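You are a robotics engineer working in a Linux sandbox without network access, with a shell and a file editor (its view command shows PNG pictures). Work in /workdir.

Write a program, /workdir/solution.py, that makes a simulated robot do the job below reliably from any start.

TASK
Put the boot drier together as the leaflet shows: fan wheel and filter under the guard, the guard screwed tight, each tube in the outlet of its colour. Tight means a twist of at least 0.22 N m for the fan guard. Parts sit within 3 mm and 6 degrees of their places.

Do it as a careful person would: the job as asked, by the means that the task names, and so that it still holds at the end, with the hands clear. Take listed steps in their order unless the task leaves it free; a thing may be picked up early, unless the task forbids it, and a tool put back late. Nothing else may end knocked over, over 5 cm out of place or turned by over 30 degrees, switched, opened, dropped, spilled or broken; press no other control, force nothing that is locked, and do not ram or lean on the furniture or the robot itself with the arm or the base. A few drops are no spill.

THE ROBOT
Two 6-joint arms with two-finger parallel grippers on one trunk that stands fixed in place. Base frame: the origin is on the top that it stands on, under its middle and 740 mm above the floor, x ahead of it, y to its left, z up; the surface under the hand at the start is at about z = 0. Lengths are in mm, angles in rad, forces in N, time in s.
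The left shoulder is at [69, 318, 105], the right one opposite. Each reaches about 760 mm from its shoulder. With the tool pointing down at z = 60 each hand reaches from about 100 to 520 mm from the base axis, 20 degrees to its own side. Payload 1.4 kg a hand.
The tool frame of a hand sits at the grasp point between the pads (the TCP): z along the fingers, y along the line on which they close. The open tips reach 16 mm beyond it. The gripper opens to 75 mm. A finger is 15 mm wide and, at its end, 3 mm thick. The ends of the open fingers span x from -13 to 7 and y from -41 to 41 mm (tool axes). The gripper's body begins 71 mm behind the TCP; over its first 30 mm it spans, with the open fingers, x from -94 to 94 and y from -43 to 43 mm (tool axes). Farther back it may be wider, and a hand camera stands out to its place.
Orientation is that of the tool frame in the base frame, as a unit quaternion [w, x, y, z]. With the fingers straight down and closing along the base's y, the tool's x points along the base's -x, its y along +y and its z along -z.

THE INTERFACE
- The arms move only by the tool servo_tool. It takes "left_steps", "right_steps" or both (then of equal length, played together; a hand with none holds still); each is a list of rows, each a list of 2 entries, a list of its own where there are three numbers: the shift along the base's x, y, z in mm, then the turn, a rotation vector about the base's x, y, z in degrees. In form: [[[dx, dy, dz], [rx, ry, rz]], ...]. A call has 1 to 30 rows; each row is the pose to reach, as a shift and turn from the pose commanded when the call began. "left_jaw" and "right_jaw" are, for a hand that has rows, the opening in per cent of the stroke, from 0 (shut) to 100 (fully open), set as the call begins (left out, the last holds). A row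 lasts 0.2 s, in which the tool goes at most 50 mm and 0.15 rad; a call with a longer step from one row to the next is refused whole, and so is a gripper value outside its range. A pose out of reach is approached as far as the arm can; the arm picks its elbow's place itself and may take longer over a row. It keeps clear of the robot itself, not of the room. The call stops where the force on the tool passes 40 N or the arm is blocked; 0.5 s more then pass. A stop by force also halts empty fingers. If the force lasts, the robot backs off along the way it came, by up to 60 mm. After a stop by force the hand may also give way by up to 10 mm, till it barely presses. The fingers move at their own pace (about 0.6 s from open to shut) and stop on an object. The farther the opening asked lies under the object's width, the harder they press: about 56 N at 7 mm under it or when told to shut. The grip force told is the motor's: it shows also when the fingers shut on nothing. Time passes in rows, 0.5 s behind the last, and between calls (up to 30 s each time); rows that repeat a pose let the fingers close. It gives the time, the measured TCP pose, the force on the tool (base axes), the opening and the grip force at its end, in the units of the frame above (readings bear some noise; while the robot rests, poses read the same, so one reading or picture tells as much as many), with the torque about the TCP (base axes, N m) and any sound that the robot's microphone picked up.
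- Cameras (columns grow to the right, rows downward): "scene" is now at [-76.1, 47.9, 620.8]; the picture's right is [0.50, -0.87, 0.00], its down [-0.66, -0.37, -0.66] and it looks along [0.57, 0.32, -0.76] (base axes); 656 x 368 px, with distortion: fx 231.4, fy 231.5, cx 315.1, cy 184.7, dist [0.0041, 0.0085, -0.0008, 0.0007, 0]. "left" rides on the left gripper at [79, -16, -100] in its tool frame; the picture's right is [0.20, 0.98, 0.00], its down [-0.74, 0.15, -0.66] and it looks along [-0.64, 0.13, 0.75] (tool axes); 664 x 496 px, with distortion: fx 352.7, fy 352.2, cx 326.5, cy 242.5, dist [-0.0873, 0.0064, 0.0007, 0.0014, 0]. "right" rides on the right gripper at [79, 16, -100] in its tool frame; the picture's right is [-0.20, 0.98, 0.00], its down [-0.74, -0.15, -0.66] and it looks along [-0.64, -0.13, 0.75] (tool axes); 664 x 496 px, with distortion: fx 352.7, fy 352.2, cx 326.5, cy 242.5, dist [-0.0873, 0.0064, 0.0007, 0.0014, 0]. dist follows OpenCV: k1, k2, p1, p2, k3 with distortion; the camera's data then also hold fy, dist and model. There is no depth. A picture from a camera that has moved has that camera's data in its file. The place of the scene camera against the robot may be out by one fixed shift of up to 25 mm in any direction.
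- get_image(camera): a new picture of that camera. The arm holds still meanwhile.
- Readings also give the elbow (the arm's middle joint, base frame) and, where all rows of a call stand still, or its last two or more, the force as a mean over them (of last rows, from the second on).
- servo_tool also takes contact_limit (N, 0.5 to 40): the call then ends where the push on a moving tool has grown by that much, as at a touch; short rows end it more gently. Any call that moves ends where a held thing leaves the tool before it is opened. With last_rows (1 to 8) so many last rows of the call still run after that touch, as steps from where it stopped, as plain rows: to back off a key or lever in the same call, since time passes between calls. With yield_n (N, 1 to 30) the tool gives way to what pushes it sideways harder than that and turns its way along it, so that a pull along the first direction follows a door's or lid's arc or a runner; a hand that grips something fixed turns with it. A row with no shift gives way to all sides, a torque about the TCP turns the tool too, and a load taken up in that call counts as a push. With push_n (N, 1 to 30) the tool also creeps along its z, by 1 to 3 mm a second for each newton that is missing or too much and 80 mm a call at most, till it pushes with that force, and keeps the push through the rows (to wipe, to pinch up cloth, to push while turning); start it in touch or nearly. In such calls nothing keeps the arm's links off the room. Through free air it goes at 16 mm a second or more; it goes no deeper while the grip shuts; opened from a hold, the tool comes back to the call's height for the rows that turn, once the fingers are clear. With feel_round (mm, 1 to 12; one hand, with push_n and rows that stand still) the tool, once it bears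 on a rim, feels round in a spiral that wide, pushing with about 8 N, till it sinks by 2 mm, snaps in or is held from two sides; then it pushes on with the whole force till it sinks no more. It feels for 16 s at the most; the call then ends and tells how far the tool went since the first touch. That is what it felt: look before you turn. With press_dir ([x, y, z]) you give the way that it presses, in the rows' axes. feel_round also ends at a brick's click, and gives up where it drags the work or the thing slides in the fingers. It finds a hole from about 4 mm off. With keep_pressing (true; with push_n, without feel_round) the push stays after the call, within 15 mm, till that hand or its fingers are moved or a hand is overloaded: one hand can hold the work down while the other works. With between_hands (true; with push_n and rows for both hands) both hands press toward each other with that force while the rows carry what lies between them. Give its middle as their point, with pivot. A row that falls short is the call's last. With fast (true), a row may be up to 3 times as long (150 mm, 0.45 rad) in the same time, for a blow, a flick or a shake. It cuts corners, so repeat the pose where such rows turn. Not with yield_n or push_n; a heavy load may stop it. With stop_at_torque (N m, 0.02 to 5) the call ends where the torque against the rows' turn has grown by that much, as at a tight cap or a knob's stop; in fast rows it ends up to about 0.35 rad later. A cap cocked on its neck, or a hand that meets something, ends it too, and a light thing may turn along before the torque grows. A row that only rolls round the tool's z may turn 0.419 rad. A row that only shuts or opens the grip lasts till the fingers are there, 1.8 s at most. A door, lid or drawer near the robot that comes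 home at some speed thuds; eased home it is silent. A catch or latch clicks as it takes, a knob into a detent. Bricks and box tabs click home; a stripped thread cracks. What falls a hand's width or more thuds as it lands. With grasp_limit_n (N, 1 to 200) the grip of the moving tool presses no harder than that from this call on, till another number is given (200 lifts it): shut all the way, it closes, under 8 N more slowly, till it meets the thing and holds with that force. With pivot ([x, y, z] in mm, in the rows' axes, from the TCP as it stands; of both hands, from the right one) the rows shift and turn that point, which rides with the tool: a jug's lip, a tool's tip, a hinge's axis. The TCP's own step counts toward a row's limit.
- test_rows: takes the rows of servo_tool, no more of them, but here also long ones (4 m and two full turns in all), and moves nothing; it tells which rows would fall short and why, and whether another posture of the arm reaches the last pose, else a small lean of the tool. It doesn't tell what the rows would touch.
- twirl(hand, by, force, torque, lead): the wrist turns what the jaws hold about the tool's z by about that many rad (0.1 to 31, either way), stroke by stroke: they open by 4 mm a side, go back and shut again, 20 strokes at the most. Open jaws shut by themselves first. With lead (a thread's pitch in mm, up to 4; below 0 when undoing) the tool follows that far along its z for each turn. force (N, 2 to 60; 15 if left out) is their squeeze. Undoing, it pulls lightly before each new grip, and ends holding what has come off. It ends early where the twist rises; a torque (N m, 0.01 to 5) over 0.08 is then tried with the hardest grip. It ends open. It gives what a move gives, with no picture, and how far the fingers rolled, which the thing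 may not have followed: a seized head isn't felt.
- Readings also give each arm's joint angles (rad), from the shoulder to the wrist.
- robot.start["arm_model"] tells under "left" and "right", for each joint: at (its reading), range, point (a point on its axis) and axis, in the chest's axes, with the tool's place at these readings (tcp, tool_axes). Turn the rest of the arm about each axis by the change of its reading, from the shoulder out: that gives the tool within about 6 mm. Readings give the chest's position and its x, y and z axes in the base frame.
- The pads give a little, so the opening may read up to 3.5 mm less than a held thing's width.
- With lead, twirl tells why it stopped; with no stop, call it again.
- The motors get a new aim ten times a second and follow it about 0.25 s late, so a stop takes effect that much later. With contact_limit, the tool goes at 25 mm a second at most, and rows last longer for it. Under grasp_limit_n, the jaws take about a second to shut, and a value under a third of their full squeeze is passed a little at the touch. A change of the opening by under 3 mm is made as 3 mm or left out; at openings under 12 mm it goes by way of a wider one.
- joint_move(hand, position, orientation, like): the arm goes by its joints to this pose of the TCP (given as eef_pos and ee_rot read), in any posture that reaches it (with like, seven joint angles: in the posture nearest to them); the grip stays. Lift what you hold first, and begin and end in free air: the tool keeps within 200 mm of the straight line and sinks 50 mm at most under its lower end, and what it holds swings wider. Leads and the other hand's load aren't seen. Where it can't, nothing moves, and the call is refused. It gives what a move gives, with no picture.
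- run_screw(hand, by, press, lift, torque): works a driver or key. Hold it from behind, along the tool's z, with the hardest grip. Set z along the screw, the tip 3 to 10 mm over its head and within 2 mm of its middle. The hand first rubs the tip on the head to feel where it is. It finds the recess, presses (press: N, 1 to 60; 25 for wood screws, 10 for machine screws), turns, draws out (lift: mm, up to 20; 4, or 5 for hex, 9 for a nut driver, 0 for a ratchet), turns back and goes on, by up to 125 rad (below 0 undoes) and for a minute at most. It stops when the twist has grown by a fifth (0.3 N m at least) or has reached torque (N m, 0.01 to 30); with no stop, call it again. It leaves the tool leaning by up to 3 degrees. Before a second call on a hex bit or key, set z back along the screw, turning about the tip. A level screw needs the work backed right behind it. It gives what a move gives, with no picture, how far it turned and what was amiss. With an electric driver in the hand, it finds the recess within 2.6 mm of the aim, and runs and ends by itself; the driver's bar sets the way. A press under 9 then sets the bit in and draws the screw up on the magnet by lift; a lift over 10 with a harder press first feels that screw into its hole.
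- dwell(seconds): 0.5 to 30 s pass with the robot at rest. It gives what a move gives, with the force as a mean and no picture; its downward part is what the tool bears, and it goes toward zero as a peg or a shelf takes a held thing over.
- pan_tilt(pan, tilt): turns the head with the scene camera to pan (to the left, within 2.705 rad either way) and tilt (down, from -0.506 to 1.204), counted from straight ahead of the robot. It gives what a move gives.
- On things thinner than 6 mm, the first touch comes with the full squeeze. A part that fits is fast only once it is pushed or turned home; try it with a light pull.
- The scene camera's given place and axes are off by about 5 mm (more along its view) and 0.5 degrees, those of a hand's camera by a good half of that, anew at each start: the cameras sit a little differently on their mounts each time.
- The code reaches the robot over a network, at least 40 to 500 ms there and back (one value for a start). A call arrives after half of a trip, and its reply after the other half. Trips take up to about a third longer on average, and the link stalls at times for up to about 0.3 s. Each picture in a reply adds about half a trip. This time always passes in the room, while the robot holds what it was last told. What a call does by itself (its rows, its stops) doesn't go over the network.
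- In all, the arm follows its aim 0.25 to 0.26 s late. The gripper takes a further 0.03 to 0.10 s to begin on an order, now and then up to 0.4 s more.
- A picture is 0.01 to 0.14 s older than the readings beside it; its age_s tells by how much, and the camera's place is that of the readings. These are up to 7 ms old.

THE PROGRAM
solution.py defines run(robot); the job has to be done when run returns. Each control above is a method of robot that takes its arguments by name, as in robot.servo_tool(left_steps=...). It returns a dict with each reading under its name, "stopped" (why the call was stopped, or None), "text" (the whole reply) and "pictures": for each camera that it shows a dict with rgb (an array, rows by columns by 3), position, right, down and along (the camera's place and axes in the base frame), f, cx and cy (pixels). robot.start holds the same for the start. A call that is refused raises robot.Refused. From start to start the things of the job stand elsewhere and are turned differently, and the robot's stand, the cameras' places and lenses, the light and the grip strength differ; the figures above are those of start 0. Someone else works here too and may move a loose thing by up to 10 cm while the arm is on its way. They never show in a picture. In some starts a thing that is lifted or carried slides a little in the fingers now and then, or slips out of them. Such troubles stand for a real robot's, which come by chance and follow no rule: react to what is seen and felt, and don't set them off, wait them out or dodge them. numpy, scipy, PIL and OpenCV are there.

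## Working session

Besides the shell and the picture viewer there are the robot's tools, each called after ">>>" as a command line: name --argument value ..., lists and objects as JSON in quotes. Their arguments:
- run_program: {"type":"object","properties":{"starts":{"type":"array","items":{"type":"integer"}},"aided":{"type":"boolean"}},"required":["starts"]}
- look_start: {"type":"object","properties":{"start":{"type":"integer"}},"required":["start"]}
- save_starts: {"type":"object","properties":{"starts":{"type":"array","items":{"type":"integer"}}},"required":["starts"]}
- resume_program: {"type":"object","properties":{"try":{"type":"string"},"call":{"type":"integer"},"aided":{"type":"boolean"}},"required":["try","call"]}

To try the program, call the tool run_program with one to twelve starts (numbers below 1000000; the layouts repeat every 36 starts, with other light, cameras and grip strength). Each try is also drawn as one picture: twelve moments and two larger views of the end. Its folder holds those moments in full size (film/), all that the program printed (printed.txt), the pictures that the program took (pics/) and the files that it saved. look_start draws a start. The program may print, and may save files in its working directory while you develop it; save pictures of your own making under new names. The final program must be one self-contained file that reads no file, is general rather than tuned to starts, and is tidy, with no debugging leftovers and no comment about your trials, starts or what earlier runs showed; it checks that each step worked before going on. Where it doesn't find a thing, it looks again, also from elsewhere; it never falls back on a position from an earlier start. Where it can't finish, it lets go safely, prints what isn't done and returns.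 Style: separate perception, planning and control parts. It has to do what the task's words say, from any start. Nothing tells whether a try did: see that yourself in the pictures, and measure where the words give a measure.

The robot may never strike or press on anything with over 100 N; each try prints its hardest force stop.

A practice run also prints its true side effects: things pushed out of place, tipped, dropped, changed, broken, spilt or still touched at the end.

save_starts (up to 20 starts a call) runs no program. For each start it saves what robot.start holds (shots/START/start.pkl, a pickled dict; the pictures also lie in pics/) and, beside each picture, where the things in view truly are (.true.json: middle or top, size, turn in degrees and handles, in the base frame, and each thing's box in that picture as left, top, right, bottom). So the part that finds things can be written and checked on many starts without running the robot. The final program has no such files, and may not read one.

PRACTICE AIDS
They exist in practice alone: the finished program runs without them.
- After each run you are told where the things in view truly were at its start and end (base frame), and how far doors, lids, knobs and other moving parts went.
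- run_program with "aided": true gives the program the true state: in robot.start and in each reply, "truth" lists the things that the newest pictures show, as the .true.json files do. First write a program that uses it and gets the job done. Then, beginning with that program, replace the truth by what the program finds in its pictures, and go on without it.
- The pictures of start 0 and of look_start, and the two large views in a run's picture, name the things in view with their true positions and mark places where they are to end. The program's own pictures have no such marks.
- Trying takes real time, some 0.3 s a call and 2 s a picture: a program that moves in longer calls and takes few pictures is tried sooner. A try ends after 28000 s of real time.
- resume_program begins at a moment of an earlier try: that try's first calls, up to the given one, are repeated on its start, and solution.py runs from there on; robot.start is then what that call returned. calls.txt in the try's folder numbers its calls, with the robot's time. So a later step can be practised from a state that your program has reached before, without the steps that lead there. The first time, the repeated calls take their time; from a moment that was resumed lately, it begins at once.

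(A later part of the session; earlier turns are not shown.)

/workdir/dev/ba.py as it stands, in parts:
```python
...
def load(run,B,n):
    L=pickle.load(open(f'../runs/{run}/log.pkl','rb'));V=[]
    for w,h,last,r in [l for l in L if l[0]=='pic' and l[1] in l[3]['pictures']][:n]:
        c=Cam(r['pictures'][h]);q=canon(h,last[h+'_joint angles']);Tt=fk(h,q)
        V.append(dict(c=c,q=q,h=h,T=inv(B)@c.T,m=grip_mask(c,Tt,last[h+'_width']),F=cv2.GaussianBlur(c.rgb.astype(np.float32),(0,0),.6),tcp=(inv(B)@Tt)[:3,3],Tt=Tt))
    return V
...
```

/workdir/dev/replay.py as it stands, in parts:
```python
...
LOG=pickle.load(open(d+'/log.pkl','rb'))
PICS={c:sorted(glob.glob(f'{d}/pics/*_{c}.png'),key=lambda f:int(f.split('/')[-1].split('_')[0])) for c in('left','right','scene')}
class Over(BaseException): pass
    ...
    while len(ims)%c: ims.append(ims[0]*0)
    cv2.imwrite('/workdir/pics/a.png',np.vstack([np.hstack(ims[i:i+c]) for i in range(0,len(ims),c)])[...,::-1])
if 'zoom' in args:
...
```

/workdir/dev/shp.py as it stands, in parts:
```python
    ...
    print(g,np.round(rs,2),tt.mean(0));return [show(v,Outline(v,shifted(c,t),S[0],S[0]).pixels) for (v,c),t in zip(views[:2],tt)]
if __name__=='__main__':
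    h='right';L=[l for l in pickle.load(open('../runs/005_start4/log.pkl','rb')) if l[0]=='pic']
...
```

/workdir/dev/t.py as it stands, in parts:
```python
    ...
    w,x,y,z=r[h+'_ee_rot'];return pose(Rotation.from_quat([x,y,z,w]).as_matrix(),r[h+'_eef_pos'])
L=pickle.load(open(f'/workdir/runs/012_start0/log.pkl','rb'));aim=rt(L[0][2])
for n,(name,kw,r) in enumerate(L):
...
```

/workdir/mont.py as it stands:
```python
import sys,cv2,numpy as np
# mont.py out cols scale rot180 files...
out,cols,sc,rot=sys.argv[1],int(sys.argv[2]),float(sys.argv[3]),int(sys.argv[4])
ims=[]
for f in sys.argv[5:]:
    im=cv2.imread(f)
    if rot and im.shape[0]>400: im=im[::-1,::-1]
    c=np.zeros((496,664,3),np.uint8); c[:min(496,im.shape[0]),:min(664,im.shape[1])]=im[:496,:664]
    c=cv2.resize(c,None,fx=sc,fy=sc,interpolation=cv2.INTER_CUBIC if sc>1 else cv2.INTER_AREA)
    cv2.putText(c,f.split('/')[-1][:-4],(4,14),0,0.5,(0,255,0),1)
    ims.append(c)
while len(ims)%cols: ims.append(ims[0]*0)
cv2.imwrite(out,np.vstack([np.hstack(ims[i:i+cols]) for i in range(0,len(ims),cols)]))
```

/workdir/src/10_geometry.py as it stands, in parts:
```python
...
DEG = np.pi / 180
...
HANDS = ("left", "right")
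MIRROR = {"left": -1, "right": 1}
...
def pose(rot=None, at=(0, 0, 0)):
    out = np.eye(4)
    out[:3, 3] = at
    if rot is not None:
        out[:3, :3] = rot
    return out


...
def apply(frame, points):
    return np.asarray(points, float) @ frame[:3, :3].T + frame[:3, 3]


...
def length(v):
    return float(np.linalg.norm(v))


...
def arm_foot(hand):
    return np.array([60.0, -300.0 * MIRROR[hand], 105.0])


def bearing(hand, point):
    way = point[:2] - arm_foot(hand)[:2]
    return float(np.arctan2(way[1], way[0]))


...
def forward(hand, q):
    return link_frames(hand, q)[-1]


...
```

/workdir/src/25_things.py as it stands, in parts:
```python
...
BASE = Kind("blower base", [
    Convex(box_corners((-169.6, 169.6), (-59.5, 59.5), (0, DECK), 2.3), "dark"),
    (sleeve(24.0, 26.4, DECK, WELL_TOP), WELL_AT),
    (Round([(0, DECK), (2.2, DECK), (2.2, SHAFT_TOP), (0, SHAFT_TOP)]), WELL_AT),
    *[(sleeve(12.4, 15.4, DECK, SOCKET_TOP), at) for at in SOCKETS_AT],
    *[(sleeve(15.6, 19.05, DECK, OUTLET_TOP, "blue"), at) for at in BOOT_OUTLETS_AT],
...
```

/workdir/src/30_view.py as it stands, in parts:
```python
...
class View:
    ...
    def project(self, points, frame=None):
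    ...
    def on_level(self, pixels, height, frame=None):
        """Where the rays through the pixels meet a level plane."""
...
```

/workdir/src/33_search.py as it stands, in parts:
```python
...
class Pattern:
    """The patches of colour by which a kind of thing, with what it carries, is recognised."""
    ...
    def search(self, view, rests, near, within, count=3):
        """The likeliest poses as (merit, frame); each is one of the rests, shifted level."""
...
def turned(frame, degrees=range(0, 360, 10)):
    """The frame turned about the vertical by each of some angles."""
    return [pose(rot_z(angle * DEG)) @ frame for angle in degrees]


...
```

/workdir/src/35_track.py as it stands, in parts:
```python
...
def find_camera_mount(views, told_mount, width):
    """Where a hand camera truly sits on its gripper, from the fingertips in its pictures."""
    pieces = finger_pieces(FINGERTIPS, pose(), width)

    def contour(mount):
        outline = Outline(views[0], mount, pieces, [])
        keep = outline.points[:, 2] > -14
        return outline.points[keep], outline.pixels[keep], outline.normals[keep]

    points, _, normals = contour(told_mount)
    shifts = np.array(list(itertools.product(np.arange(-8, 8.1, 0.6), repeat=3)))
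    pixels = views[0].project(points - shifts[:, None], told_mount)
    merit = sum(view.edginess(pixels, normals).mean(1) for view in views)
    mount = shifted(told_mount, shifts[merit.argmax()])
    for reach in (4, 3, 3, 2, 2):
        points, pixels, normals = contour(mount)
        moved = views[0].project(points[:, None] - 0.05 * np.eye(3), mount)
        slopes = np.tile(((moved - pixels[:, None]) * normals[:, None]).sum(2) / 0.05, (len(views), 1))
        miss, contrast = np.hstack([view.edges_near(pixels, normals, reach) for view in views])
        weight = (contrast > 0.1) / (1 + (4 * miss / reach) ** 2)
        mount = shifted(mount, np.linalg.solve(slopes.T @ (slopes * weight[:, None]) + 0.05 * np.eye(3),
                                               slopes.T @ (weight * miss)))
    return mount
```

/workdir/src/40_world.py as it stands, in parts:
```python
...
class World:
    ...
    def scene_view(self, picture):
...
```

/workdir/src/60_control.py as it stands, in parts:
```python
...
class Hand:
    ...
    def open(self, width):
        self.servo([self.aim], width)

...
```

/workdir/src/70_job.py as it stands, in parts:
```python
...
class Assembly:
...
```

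```bash
cd /workdir; for s in 0 27; do echo "#### $s"; grep -E "^(==|  [a-z]|!!|cpu)" runs/019_start$s/notes.txt | grep -v entry | cut -c1-130 | tr -s ' ' | sed 's/\[ /[/g' | awk '/^==/{printf "\n"} {printf "%s;",$0}'; done; echo; grep -B8 -m1 "no free way" runs/019_start7/notes.txt | cut -c1-200
```

```text
#### 0

== fan wheel cost 0.51 tilt 20.00 h 26.84; swept [0.5 -0.2 8.3] T[9.6 -3.5 7.1] 1; pressed [0.5 0. 0.9] T[9.6 -3.5 0.1] 0; placed True [-0.2 0.5 -0.5] 0.68 T[9.9 -3.4 0.1] 0;
== air filter cost 1.38 tilt 5.00 h 20.96; swept [-0.3 0.4 0.8] T[11.3 -3.5 0.1] 1; pressed [-0.9 0.1 1.4] T[11.3 -3.5 0.1] 1; placed True [-0.5 0.5 0.8] 0.34 T[11. -3.4 0.2] 0;
== fan guard cost 1.52 tilt 0.00 h 18.50; swept [-1. 0.8 3.6] T[11.5 -4.3 2.6] 1; pressed [-1.4 0.5 1.6] T[11.5 -4.3 0.6] 0; placed True [-0.7 0.6 0.7] 1.42 T[11.4 -4.1 0.6] 0; range -1.95 2.09; wound 13.05 [0.05, 0.05, 0.01, 0.07, 0.08, 0.26, 0.66, 0.69] 0.13 T[11.1 -4.5 -5.4] 0; tightened True [-0.3 0.2 -5.7] 1.61 T[11. -5. -5.4] 0;
== charcoal pot cost 0.89 tilt 20.00 h 27.64; swept [-0.4 -0.7 3. ] T[12. -3.5 1.3] 1; pressed [-1. -1.4 2.6] T[12. -3.5 1.3] 0; stirred [-0.3 -0.6 2.3] T[12. -3.5 1.3] 0; pressed [-0.3 -0.4 2.5] T[12. -3.5 1.3] 0; placed True [-0.7 -0.4 1.5] 0.33 T[11.6 -2.7 0.3] 0;
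== charcoal pot cost 0.99 tilt 0.00 h 28.00; swept [0.2 0.1 2.2] T[10.1 -3.1 0.1] 1; pressed [0.1 0.5 1.4] T[10.1 -3.1 0.1] 0; placed True [-0.1 0.5 0.1] 0.98 T[9.5 -3. 0.1] 0;
== glove tube cost 0.13 tilt 25.00 h 53.63; swept [0.5 -1. 11.6] T[10.2 -3.3 10.2] 1; pressed [0.8 -0.4 1.1] T[9.2 -3.3 0.2] 0; placed True [0.5 -0.6 -0.4] 0.85 T[10.3 -3.4 0.2] 0;
== glove tube cost 0.27 tilt 30.00 h 53.46; swept [0.7 -1.1 11.9] T[9.4 -2.1 11.1] 1; pressed [0.6 -0.2 1. ] T[9.4 -2.1 0.1] 1; placed True [0.3 -0.8 -2.3] 2.10 T[10. -2.9 0.1] 0;
== boot tube cost 0.38 tilt 40.00 h 68.06; swept [0.5 -1.7 9.1] T[8.9 -3.9 8.2] 1; pressed [-1.4 -1.1 1.5] T[8.9 -3.9 0.2] 0; placed True [0.2 0.1 1.4] 0.06 T[9.3 -3.5 0.2] 0;
== boot tube cost 0.52 tilt 50.00 h 67.57;!! MISHAP the blower base is not where it was; swept [0.6 -1.3 10.7] T[10.3 -4.8 10.1] 1; pressed [-0.1 -0. 1.3] T[10.3 -4.8 0.1] 0; placed True [-0.2 -0.1 1.7] 0.12 T[11.3 -3.9 0.1] 0;
== glove nozzle cost 0.52 tilt 30.00 h 42.06;!! MISHAP the glove nozzle is not in the fingers as it should be; swept [1.3 -0.9 4.4] T[10.1 -4.9 4.5] 4; pressed [-0.9 0.6 0.5] T[12.1 -3.9 0.5] 2; placed True [0.2 0.2 0.7] 1.29 T[10.4 -3.7 0.5] 0;
== glove nozzle cost 0.32 tilt 20.00 h 42.58; swept [0.7 -3.1 6.3] T[6.6 -1.4 5.4] 0; pressed [0.3 -1. 1. ] T[7.6 -1.4 0.4] 1; placed True [-0.3 -0.5 0.4] 1.35 T[7.6 -2. 0.4] 0;
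== boot nozzle cost 0.18 tilt 25.00 h 49.44;!! MISHAP the boot nozzle is not in the fingers as it should be;!! MISHAP the boot nozzle is not in the fingers as it should be;!! MISHAP the boot nozzle is not in the fingers as it should be;!! MISHAP the boot nozzle is not in the fingers as it should be;!! MISHAP the boot nozzle is not in the fingers as it should be;!! MISHAP gave up;cpu 38.14;#### 27

== fan wheel cost 0.77 tilt 15.00 h 27.13; swept [-0.2 -1.2 9.4] T[6.2 -0.8 8. ] 0; pressed [0.1 -0.9 1.1] T[6.2 -0.8 0. ] 1; placed True [0.4 0.3 -0.5] 0.43 T[5.9 -1.4 0. ] 0;
== air filter cost 1.43 tilt 20.00 h 20.31; swept [0.3 -0.1 1.6] T[7. -0.8 1. ] 0; pressed [0.1 0.3 1.9] T[7. -0.8 1. ] 0; placed True [0.4 -0.1 0.6] 0.20 T[5.8 -1.4 0. ] 0;
== fan guard cost 1.49 tilt 0.00 h 18.50; swept [1.2 1. 4.6] T[6.3 -0.6 3.5] 1; pressed [1.3 1. 4.5] T[6.3 -0.6 3.5] 1; stirred [0.1 1.1 4.1] T[6.3 -0.6 3.5] 1; pressed [0.3 1.1 3.6] T[6.3 -0.6 2.5] 1; stirred [-0. 1. 3.6] T[6.3 -0.6 2.5] 1; placed True [-0.1 0.8 0.6] 0.88 T[5.5 -1.5 0.5] 0;!! MISHAP the fan guard is not where it was; range -1.95 1.95; wound 13.05 [0.06, 0.05, 0.1, 0.05, 0.17, 0.33, 1.15, 0.91] 0.13 T[5.3 -0.7 -5.5] 0; tightened True [-0.1 0.2 -4.9] 1.13 T[6.3 -1.1 -5.5] 0;
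== charcoal pot cost 0.89 tilt 20.00 h 27.64; swept [-0.1 -1.6 3.3] T[6.2 0.4 2.2] 1; pressed [-0.2 -1.2 2.3] T[6.2 0.4 1.2] 1; placed True [-0.2 0.3 0.5] 1.21 T[6.2 0.1 0.2] 0;
== charcoal pot cost 1.14 tilt 5.00 h 27.98; swept [-1.2 -0.1 2.5] T[5.1 -0.7 0. ] 1; pressed [-0.9 -0.2 2.4] T[5.1 -0.7 0. ] 1; placed True [0.8 -0.3 1.2] 0.51 T[5.7 -1.3 0. ] 0;
== glove tube cost 0.12 tilt 20.00 h 53.76; swept [-0.2 -2.1 11.5] T[4.5 -2.3 11.1] 1; pressed [-0.6 -1.2 0.7] T[4.5 -3.3 0.1] 1; placed True [-0.2 -0.5 1. ] 0.23 T[5.2 -3.3 0.1] 0;
== glove tube cost 0.50 tilt 15.00 h 53.86; swept [-1. -0.1 10. ] T[5.2 -2.8 8. ] 3; pressed [-0.6 -1.2 2.7] T[4.2 -2.8 -0. ] 2; stirred [-0.5 -0.8 2.2] T[5.2 -1.8 -0. ] 2; pressed [0.1 -1.3 2.6] T[5.2 -1.8 -0. ] 2; stirred [-0.6 -0.4 2.4] T[5.2 -1.8 -0. ] 2; placed True [0.3 -0.4 -1.8] 2.27 T[3.5 -2.4 -0. ] 0;
== boot tube cost 0.05 tilt 20.00 h 68.76; swept [-0. -1.7 12.4] T[5.1 -2.7 12.1] 1; pressed [-0.5 -1.5 0.7] T[5.1 -2.7 0.1] 0; placed True [0.3 -0.8 1.2] 0.26 T[5.6 -3.2 0.1] 0;
== boot tube cost 0.05 tilt 20.00 h 68.76; swept [-1.2 -0.7 10.6] T[4.2 -0.4 10. ] 0; pressed [-1.6 -0. 1.1] T[3.2 -1.4 0. ] 1; placed True [-0.5 -0.6 1.4] 0.29 T[4.7 -1.3 0. ] 0;
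== glove nozzle cost 0.69 tilt 35.00 h 41.73;!! MISHAP the glove nozzle is not where it was;!! MISHAP the arm finds no free way;
== glove nozzle cost 0.88 tilt 45.00 h 40.95;!! MISHAP the glove nozzle is not in the fingers as it should be;!! MISHAP the glove nozzle is not in the fingers as it should be;!! MISHAP the glove nozzle is not in the fingers as it should be;!! MISHAP gave up;cpu 41.49;
69 servo 10r [ 0.3  0.2 -3.1]  t 113.70 p [403.7, -139.0, 86.9] F [0.8, -0.8, 1.5] Tz 0.03 w 56.40 g 33.80 
  pressed [ 0.  -0.2  1.4] T[-12.4   0.4   0.6] 0
70 servo 1r [0. 0. 0.] {'right_jaw': 95.2} t 114.80 p [403.2, -139.5, 85.5] F [-0.3, 1.4, 0.0] Tz 0.01 w 71.60 g 0.00 
71 servo 5r [-0.7 -0.8 32.3]  t 116.50 p [402.6, -141.4, 116.1] F [2.6, 2.1, 0.0] Tz 0.01 w 71.60 g 0.20 
72 servo 4r [-26.4  -7.3  20.2] {'right_jaw': 100.0} t 118.10 p [378.0, -147.5, 134.1] F [5.6, 3.1, 2.7] Tz -0.04 w 74.90 g 0.20 
73 pic right
    cam [0.1 0.1 0. ] [-0. -0.  0.] blba:1.2 chpo:1.6 fagu:1.1
  placed True [0.1 0.6 0.9] 0.48 T[-12.3   0.6   0.6] 0
!! MISHAP the arm finds no free way
```

```bash
cd /workdir && for s in 0 27 13; do echo "## $s"; grep -B5 "MISHAP.*\(not in the fingers\|not where\)" runs/019_start$s/notes.txt | grep -v servo | cut -c1-150 | tr -s ' ' | tr '\n' ' ' | sed 's/--/\n/g'; echo; done
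```

```text
## 0
251 pic left  slack 1 [0.96, 0.93]  held True [-0.9 -0.2 1. ] [-0.4 -1.2 -0.5]  cam [ 0.2 -0. -1.2] [ 0.1 -0.2 0.1] blba:1.0 fagu:1.3 gltu:1.7 gltu:1.6[-1. 1.4 1.8] botu:1.7 !! MISHAP the blower base is not where it was 
 272 pic left  slack 1 [0.91, 0.29]  slack 4 [0.92, 0.29]  slack 10 [0.92, 0.29]  held False [0. 0. 0.] [0. 0. 0.] !! MISHAP the glove nozzle is not in the fingers as it should be 
 315 pic left  slack 1 [0.87, 0.12]  slack 4 [0.9, 0.12]  slack 10 [0.9, 0.12]  held False [0. 0. 0.] [0. 0. 0.] !! MISHAP the boot nozzle is not in the fingers as it should be 
 319 pic left  slack 1 [0.76, 0.28]  slack 4 [0.78, 0.29]  slack 10 [0.79, 0.29]  held False [0. 0. 0.] [0. 0. 0.] !! MISHAP the boot nozzle is not in the fingers as it should be 
 323 pic left  slack 1 [0.76, 0.27]  slack 4 [0.81, 0.28]  slack 10 [0.82, 0.28]  held False [0. 0. 0.] [0. 0. 0.] !! MISHAP the boot nozzle is not in the fingers as it should be 
 327 pic left  slack 1 [0.76, 0.27]  slack 4 [0.79, 0.28]  slack 10 [0.79, 0.28]  held False [0. 0. 0.] [0. 0. 0.] !! MISHAP the boot nozzle is not in the fingers as it should be 
 331 pic left  slack 1 [0.78, 0.27]  slack 4 [0.8, 0.28]  slack 10 [0.79, 0.28]  held False [0. 0. 0.] [0. 0. 0.] !! MISHAP the boot nozzle is not in the fingers as it should be 
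## 27
 cam [0.6 0.2 0.4] [-0.1 0.2 0. ] blba:1.3 fagu:1.3  placed True [-0.1 0.8 0.6] 0.88 T[ 5.5 -1.5 0.5] 0 73 pic right  cam [0.4 1. 0.3] [0. 0.1 0.3] blba:1.4 chpo:1.8 fagu:1.0 !! MISHAP the fan guard is not where it was 
  placed True [-0.5 -0.6 1.4] 0.29 T[ 4.7 -1.3 0. ] 0 == glove nozzle cost 0.69 tilt 35.00 h 41.73 267 pic right  cam [ 0.1 -0.1 -0.5] [-0. 0. 0.1] glno:0.4 glno:1.6 bono:1.6 !! MISHAP the glove nozzle is not where it was 
 312 pic right  slack 1 [0.9, 0.0]  slack 4 [0.9, 0.0]  slack 10 [0.91, 0.0]  held False [0. 0. 0.] [0. 0. 0.] !! MISHAP the glove nozzle is not in the fingers as it should be 
 316 pic right  slack 1 [0.9, 0.26]  slack 4 [0.89, 0.27]  slack 10 [0.89, 0.27]  held False [0. 0. 0.] [0. 0. 0.] !! MISHAP the glove nozzle is not in the fingers as it should be 
 320 pic right  slack 1 [0.91, 0.26]  slack 4 [0.93, 0.26]  slack 10 [0.93, 0.26]  held False [0. 0. 0.] [0. 0. 0.] !! MISHAP the glove nozzle is not in the fingers as it should be 
## 13
 cam [-0.3 0.2 -0.2] [0.2 0.2 0.3] blba:1.5 chpo:1.6 fagu:1.6  placed True [-0.6 0.9 0.5] 1.27 T[ 29.6 -11.4 0.5] 0 73 pic left  cam [-0.4 -0.5 -3.5] [-0.1 0. 0.1] blba:1.5[ 1.6 0.9 -0. ] gltu:1.4 chpo:1.7 fagu:1.0[ 1.6 0.9 -0.1] !! MISHAP the fan guard is not where it was 
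```

```bash
cd /workdir && cat > dev/pic.py <<'E'
"""pic.py RUN:call ... : raw pictures side by side (hand pictures turned by 180)."""
import sys,glob,pickle,cv2,numpy as np
def path(run,n):
    d=glob.glob(f'/workdir/runs/{run}')[0];L=pickle.load(open(d+'/log.pkl','rb'));c=L[n][1]['camera']
    k=sum(c in r.get('pictures',{}) for _,_,r in L[:n])
    return sorted(glob.glob(f'{d}/pics/*_{c}.png'),key=lambda f:int(f.split('/')[-1].split('_')[0]))[k]
if __name__=='__main__':
    ims=[]
    for a in sys.argv[1:]:
        if '_' in a: run=a;continue
        im=cv2.imread(path(run,int(a)));c=np.zeros((496,664,3),np.uint8)
        if im.shape[0]>400: im=im[::-1,::-1]
        c[:im.shape[0],:im.shape[1]]=im[:496,:664];c=cv2.resize(c,None,fx=.75,fy=.75,interpolation=cv2.INTER_AREA);cv2.putText(c,f'{run}:{a}',(4,14),0,.5,(0,255,0),1);ims.append(c)
    n=min(3,len(ims)) if len(ims)!=4 else 2
    while len(ims)%n: ims.append(ims[0]*0)
    cv2.imwrite('/workdir/pics/a.png',np.vstack([np.hstack(ims[i:i+n]) for i in range(0,len(ims),n)]))
E
python dev/pic.py 019_start0 272 315 319 019_start27 73 267 312
```

```text
(no output)
```

View /workdir/pics/a.png

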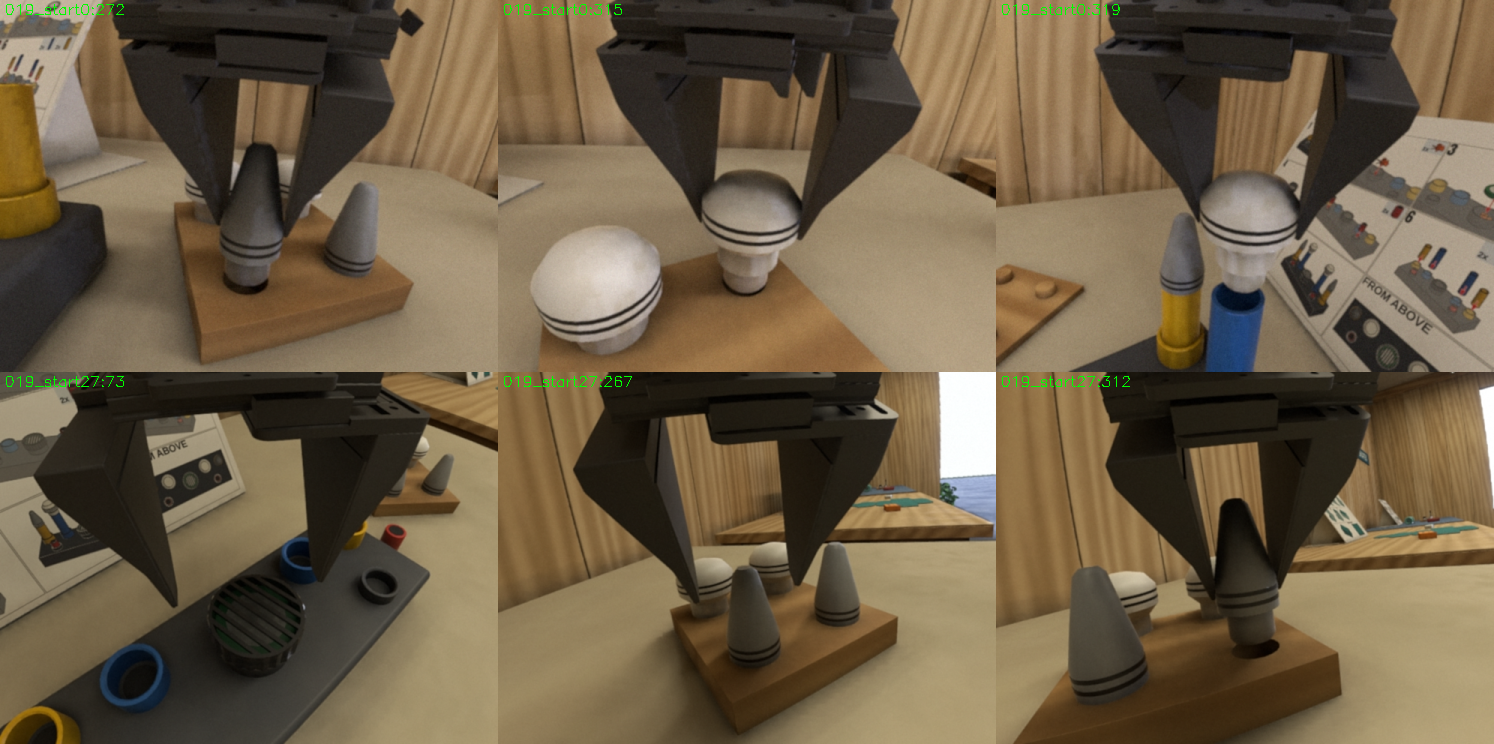

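```bash
cd /workdir && python dev/replay.py 019_start27 72 73 zoom >/dev/null; cp pics/a.png pics/b.png; python dev/replay.py 019_start13 73 zoom > /dev/null; python -c "
import cv2,numpy as np
cv2.imwrite('pics/a.png',cv2.resize(np.hstack([cv2.imread('pics/b.png'),cv2.imread('pics/a.png')]),None,fx=.8,fy=.8,interpolation=cv2.INTER_AREA))"
```

```text
(no output)
```

View /workdir/pics/a.png

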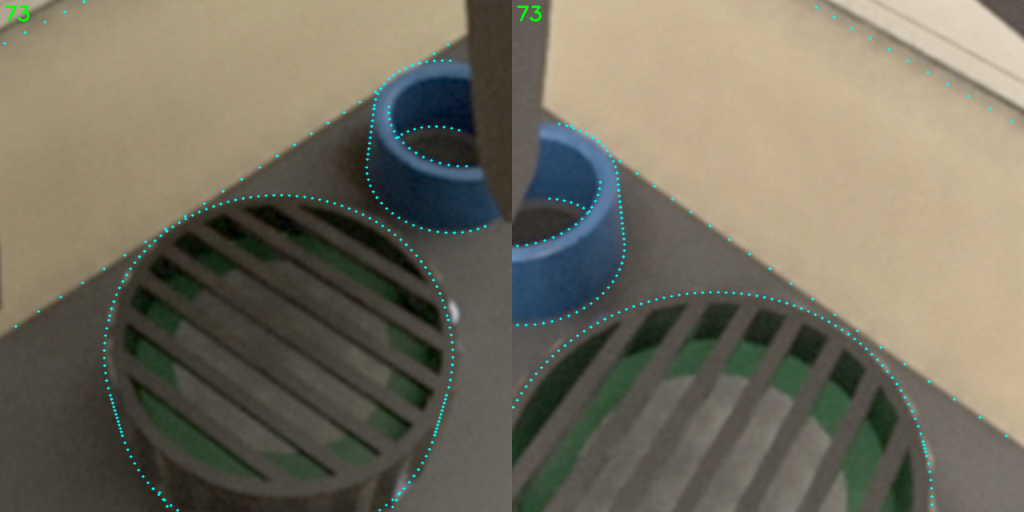

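```bash
cd /workdir && cat dev/lib.py dev/sv.py dev/plan_t.py; python mont.py pics/a.png 2 1 0 runs/018_start4/pics/000_scene.png runs/018_start4/pics/008_scene.png shots/21/pics/000_scene.png shots/34/pics/000_scene.png; python -c "
import cv2,numpy as np
a=cv2.imread('pics/a.png');cv2.imwrite('pics/a.png',np.vstack([a[:368],a[496:496+368]]))"
```

```text
import glob,pickle,json,time,sys
exec(compile(''.join(open(f).read() for f in sorted(glob.glob('/workdir/src/[1-8]*.py'))),'sol','exec'))
from scipy.optimize import least_squares
np.set_printoptions(suppress=True,linewidth=170,precision=2)
def show(view,pixels,box=None,S=440,turn=True,gamma=.7):
    if box is None:
        lo,hi=pixels.min(0),pixels.max(0);c=(lo+hi)/2;h=(hi-lo).max()/2+12
    else: c,h=np.array(box[:2]),box[2]
    k=S/(2*h);M=np.array([[k,0,S/2-k*c[0]],[0,k,S/2-k*c[1]]])
    im=cv2.warpAffine(view.rgb,M,(S,S),flags=cv2.INTER_CUBIC);im=(255*(im/255.)**gamma).astype(np.uint8)
    for u in pixels@M[:,:2].T+M[:,2]: cv2.circle(im,tuple(np.round(u*8).astype(int).tolist()),8,(255,0,255),-1,cv2.LINE_AA,3)
    return im[::-1,::-1].copy() if turn else im
def sheet(ims,cols,f='/workdir/pics/a.png'):
    ims=list(ims)
    while len(ims)%cols: ims.append(ims[0]*0)
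    cv2.imwrite(f,np.vstack([np.hstack(ims[i:i+cols]) for i in range(0,len(ims),cols)])[...,::-1])
from lib import *
from kin import canon
def truth(s):
    T={}
    for f in glob.glob(f'../shots/{s}/pics/*.true.json'):
        for t in json.load(open(f))['things']: T[(t['name'],tuple(t['centre']))]=t
    return list(T.values())
KS=[BASE,LEAFLET,TUBE_BOARD,NOZZLE_HOLDER,WHEEL,FILTER,POT,POT,GUARD];P={k:Pattern(k) for k in KS}
ims=[]
for s in eval(sys.argv[1]):
    t0=time.time()
    d=pickle.load(open(f'../shots/{s}/start.pkl','rb'));v=View(d['pictures']['scene']);im=v.rgb.copy()
    for h in HANDS:
        X=inverse(pose(np.array(d['arm_model'][h]['tool_axes']).T,d[h+'_eef_pos']))@View(d['pictures'][h]).told
        q=canon(h,d[h+'_joint angles'])
        for so,f in link_pieces(h,q)+hand_pieces(forward(h,q),75,X): v.cover(apply(f,so.corners),3)
    for m in MOUNTINGS: v.cover(m.corners,6)
    g=np.array([(x,y,0) for x in range(0,600,15) for y in range(-500,500,15)]);v.balance(v.project(g))
    tr=truth(s);out=[]
    for k in KS:
        f=P[k].search(v,pose(),np.array([250,0]),750)
        if not f: out.append(k.name[:4]+' none');continue
        m,F=f[0];c=[t for t in tr if t['name']==k.name]
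        e=min([(F[:2,3]-t['centre'][:2],(np.degrees(np.arctan2(F[1,0],F[0,0]))-t['yaw']+180)%360-180) for t in c],key=lambda e:length(e[0])) if c else None
        out.append(f"{k.name.split()[-1][:4]} {m:.2f}"+(f" ({e[0][0]:.0f},{e[0][1]:.0f}"+(f",{e[1]:.0f})" if k.radius>50 else ")") if e else ''))
        if m>.35:
            pcs=Thing(k,F).pieces()+[p for i,at in RACKED.get(k,()) for p in Thing(i,F@pose(at=at)).pieces()]
            for so,fr in pcs:
                v.cover(apply(fr,so.corners),1);cv2.polylines(im,[cv2.convexHull(v.project(apply(fr,so.corners)).round().astype(np.int32))],True,(255,0,255),1)
    print(s,f'{time.time()-t0:.1f}s',' | '.join(out));ims.append(im)
sheet(ims[:12],3)
from lib import *
class R: pass
def note(*a): pass
import lib;lib.note=note
for s in eval(sys.argv[1]):
    t0=time.time();r=R();r.start=pickle.load(open(f'../shots/{s}/start.pkl','rb'))
    A=Assembly(r);w=A.world;w.survey(w.scene_view(r.start['pictures']['scene']))
    tr=[t for f in glob.glob(f'../shots/{s}/pics/*.true.json') for t in json.load(open(f))['things']]
    g=[t for t in tr if t['name']=='air filter'][0];sh=np.r_[g['centre'][:2]-w.all_of(FILTER)[0].foot[:2],0]
    for t in w.things:
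        t.frame=shifted(t.frame,sh)
        if t.kind is not LEAFLET: w.seen_closely.add(t)
    lf=[(w.all_of(LEAFLET)[0].foot[:2]-t['centre'][:2]).round() for t in tr if t['name']=='leaflet'][:1]
    h=min(HANDS,key=lambda h:length(w.base.foot-arm_foot(h)));P=Planner(w,h);base=w.base
    seats=[Seat(WHEEL, base, WELL_AT, WELL_TOP,SHAFT_TOP, DECK,0),Seat(FILTER, base, WELL_AT, WELL_TOP,WELL_TOP, WELL_TOP - 4,3*DEG),Seat(GUARD, base, WELL_AT, WELL_TOP + 8,WELL_TOP + 8, WELL_TOP - 4,-3*DEG)]+[Seat(POT, base, at, SOCKET_TOP,SOCKET_TOP, DECK,8*DEG) for at in SOCKETS_AT]+[Seat(GLOVE_TUBE, base, at, OUTLET_TOP,OUTLET_TOP, DECK,8*DEG) for at in GLOVE_OUTLETS_AT]+[Seat(BOOT_TUBE, base, at, OUTLET_TOP,OUTLET_TOP, DECK,8*DEG) for at in BOOT_OUTLETS_AT]
    out=[]
    for seat in seats:
        ps=[p for p in w.all_of(seat.kind) if p not in w.family(base)]
        if not ps: out.append('?');continue
        gs=[g for g in (P.grasp(p,seat) for p in ps) if g]
        if not gs: out.append(seat.kind.name+' NONE');p=ps[0]
        else:
            g=min(gs,key=lambda g:g.cost);p=g.part;pre=P.posture(backed_off(g.tool,40))
            w.things.remove(p);e=P.entry(seat,Load(p,inverse(g.in_part),g.width));w.things.append(p)
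            flag=('' if pre is not None and P.clearance(pre,opening_for(g.width))>0 else '!')+('E' if e is None else 'c' if e.cant!=seat.cant else '')
            if g.cost>2.2 or flag: out.append(f"{seat.kind.name[:7]}:{np.arctan2(g.in_part[2,0]*-1,-g.in_part[2,2])/DEG:.0f}/{g.cost:.1f}"+flag)
        p.frame,p.carrier=seat.frame(seat.home),seat.host
        if seat.kind in(GLOVE_TUBE,BOOT_TUBE): seats.append(Seat(GLOVE_NOZZLE if seat.kind is GLOVE_TUBE else BOOT_NOZZLE,p,(0,0),seat.kind.height,seat.kind.height,seat.kind.height-16,8*DEG,3))
    print(s,h[0],f'{time.time()-t0:.0f}s',*lf,' '.join(out))
```

View /workdir/pics/a.png

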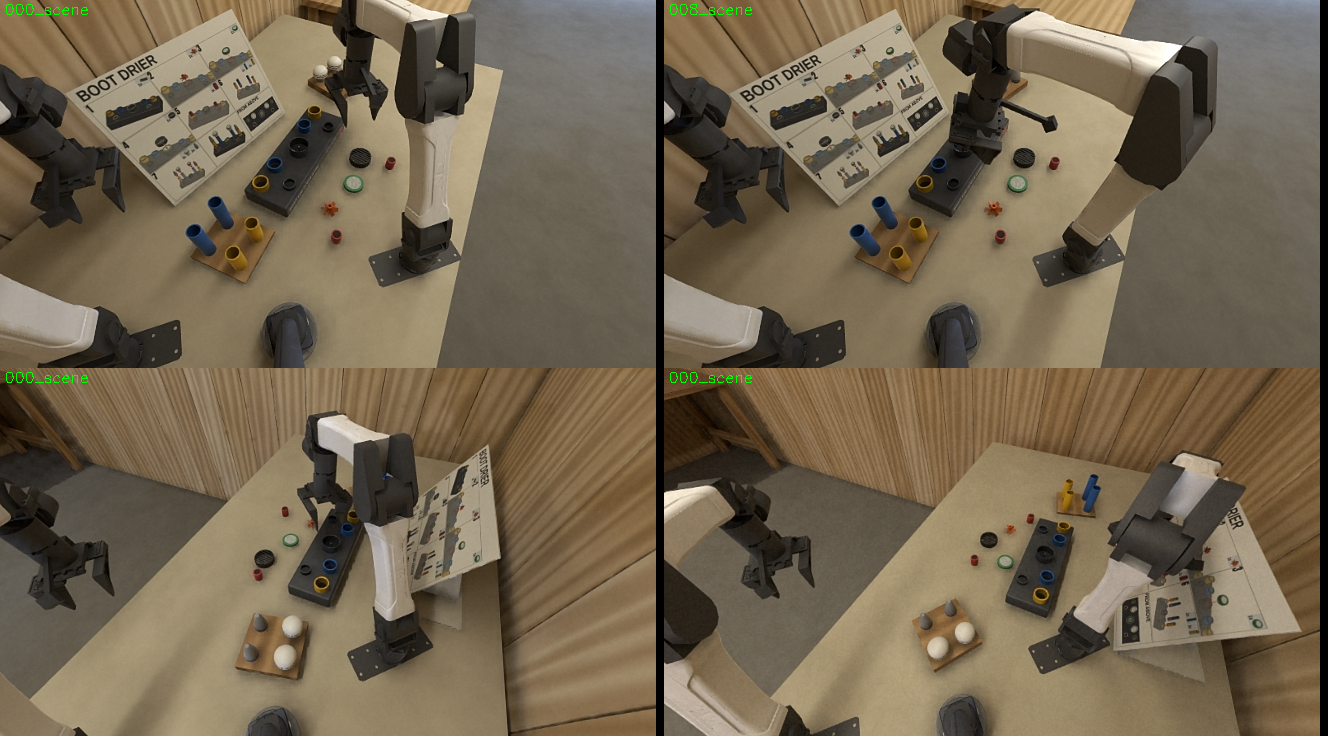

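```bash
cd /workdir/dev && cat > cov.py <<'E'
from lib import *
class R: pass
import lib;lib.note=lambda *a:None
def truth(s):
    T={}
    for f in glob.glob(f'../shots/{s}/pics/*.true.json'):
        for t in json.load(open(f))['things']: T[(t['name'],tuple(t['centre']))]=t
    return list(T.values())
C=[(sw,sh) for sw in(-50,-35,-20,0,20,35,50) for sh in ((-.1,1.2,1.3),(-.35,1.5,1.3),(.3,.8,1.2))]
for sh in ((-.1,1.2,1.3),(-.35,1.5,1.3),(.3,.8,1.2)): print(forward('left',np.r_[0,sh,0,0])[:3,3]-[60,300,0])
data=[]
for s in range(36):
    r=R();r.start=pickle.load(open(f'../shots/{s}/start.pkl','rb'))
    A=Assembly(r);w=A.world;v=w.scene_view(r.start['pictures']['scene']);c0=v.covered.copy()
    f=Pattern(BASE).search(v,turned(pose()),np.zeros(2),900)[0];F=f[1]
    h=min(HANDS,key=lambda h:length(F[:3,3]-arm_foot(h)));b=bearing(h,F[:3,3])
    P=apply(F,[(x,y,z) for x in range(-420,421,30) for y in range(-240,200,30) for z in(20,)]+[(x,y,z) for x in range(-300,301,30) for y,z in((200,60),(240,130),(280,200),(310,260))])
    u=v.project(P);ok=((u>3)&(u<v.size-4)).all(1)&(np.linalg.norm(P[:,:2]-arm_foot(h)[:2],axis=1)>130);u=u[ok].astype(int)
    M=[]
    for sw,sh in C:
        w.postures[h]=np.r_[b-MIRROR[h]*sw*DEG,sh,0,0];M.append((w.scene_view(r.start['pictures']['scene']).covered&c0)[u[:,1],u[:,0]])
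    data.append(np.array(M))
    if s in(0,4,21,34):
        print(s,h,'merit',round(f[0],2),F[:2,3],round(b/DEG),A.hands[h].q,[(t['centre'],t['yaw']) for t in truth(s) if t['name']=='leaflet'], r.start['head pan, tilt'] if 'head pan, tilt' in r.start else '')
    if s in (21,34): print(v.on_level([[505,300],[503,250]] if s==21 else [[572,340],[562,300]],0))
for k in (1,2):
    res=sorted((np.mean([d[list(c)].all(0).mean() for d in data]),max(d[list(c)].all(0).mean() for d in data),[C[i] for i in c]) for c in itertools.combinations(range(len(C)),k))
    for x in res[:4]: print(np.round(x[:2],3),x[2])
E
python cov.py
```

```text
[314.64   0.   325.37]
[247.96   0.   294.69]
[439.02   0.   328.9 ]
0 left merit 0.89 [432.21 245.23] -8 [ 1.09  0.37  1.42  1.34 -0.01  1.08] [] [0.518, 0.857]
4 right merit 0.88 [ 401.13 -141.09] 25 [ 0.01  0.47  1.28  1.42 -0.    0.01] [] [-0.321, 0.977]
21 right merit 0.64 [ 390.49 -281.84] 3 [ 0.01  0.46  1.29  1.42 -0.    0.01] [([253.0, -561.0, 133.0], 137.0)] [-0.401, 0.855]
[[ -64.91 -510.7     0.  ]
 [  27.39 -609.56    0.  ]]
34 right merit 0.86 [ 289.98 -375.34] -18 [-1.03  0.02  1.83  1.28  0.02 -1.03] [([105.0, -603.0, 133.0], 139.0)] [-0.36, 0.88]
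[[-182.42 -571.54    0.  ]
 [-120.33 -628.32    0.  ]]
[0.03 0.21] [(50, (-0.35, 1.5, 1.3))]
[0.03 0.21] [(50, (-0.1, 1.2, 1.3))]
[0.03 0.17] [(50, (0.3, 0.8, 1.2))]
[0.03 0.21] [(35, (-0.1, 1.2, 1.3))]
[0.02 0.08] [(-50, (0.3, 0.8, 1.2)), (50, (-0.35, 1.5, 1.3))]
[0.02 0.08] [(-50, (0.3, 0.8, 1.2)), (50, (-0.1, 1.2, 1.3))]
[0.02 0.08] [(-35, (0.3, 0.8, 1.2)), (50, (-0.35, 1.5, 1.3))]
[0.02 0.08] [(-50, (0.3, 0.8, 1.2)), (50, (0.3, 0.8, 1.2))]
```

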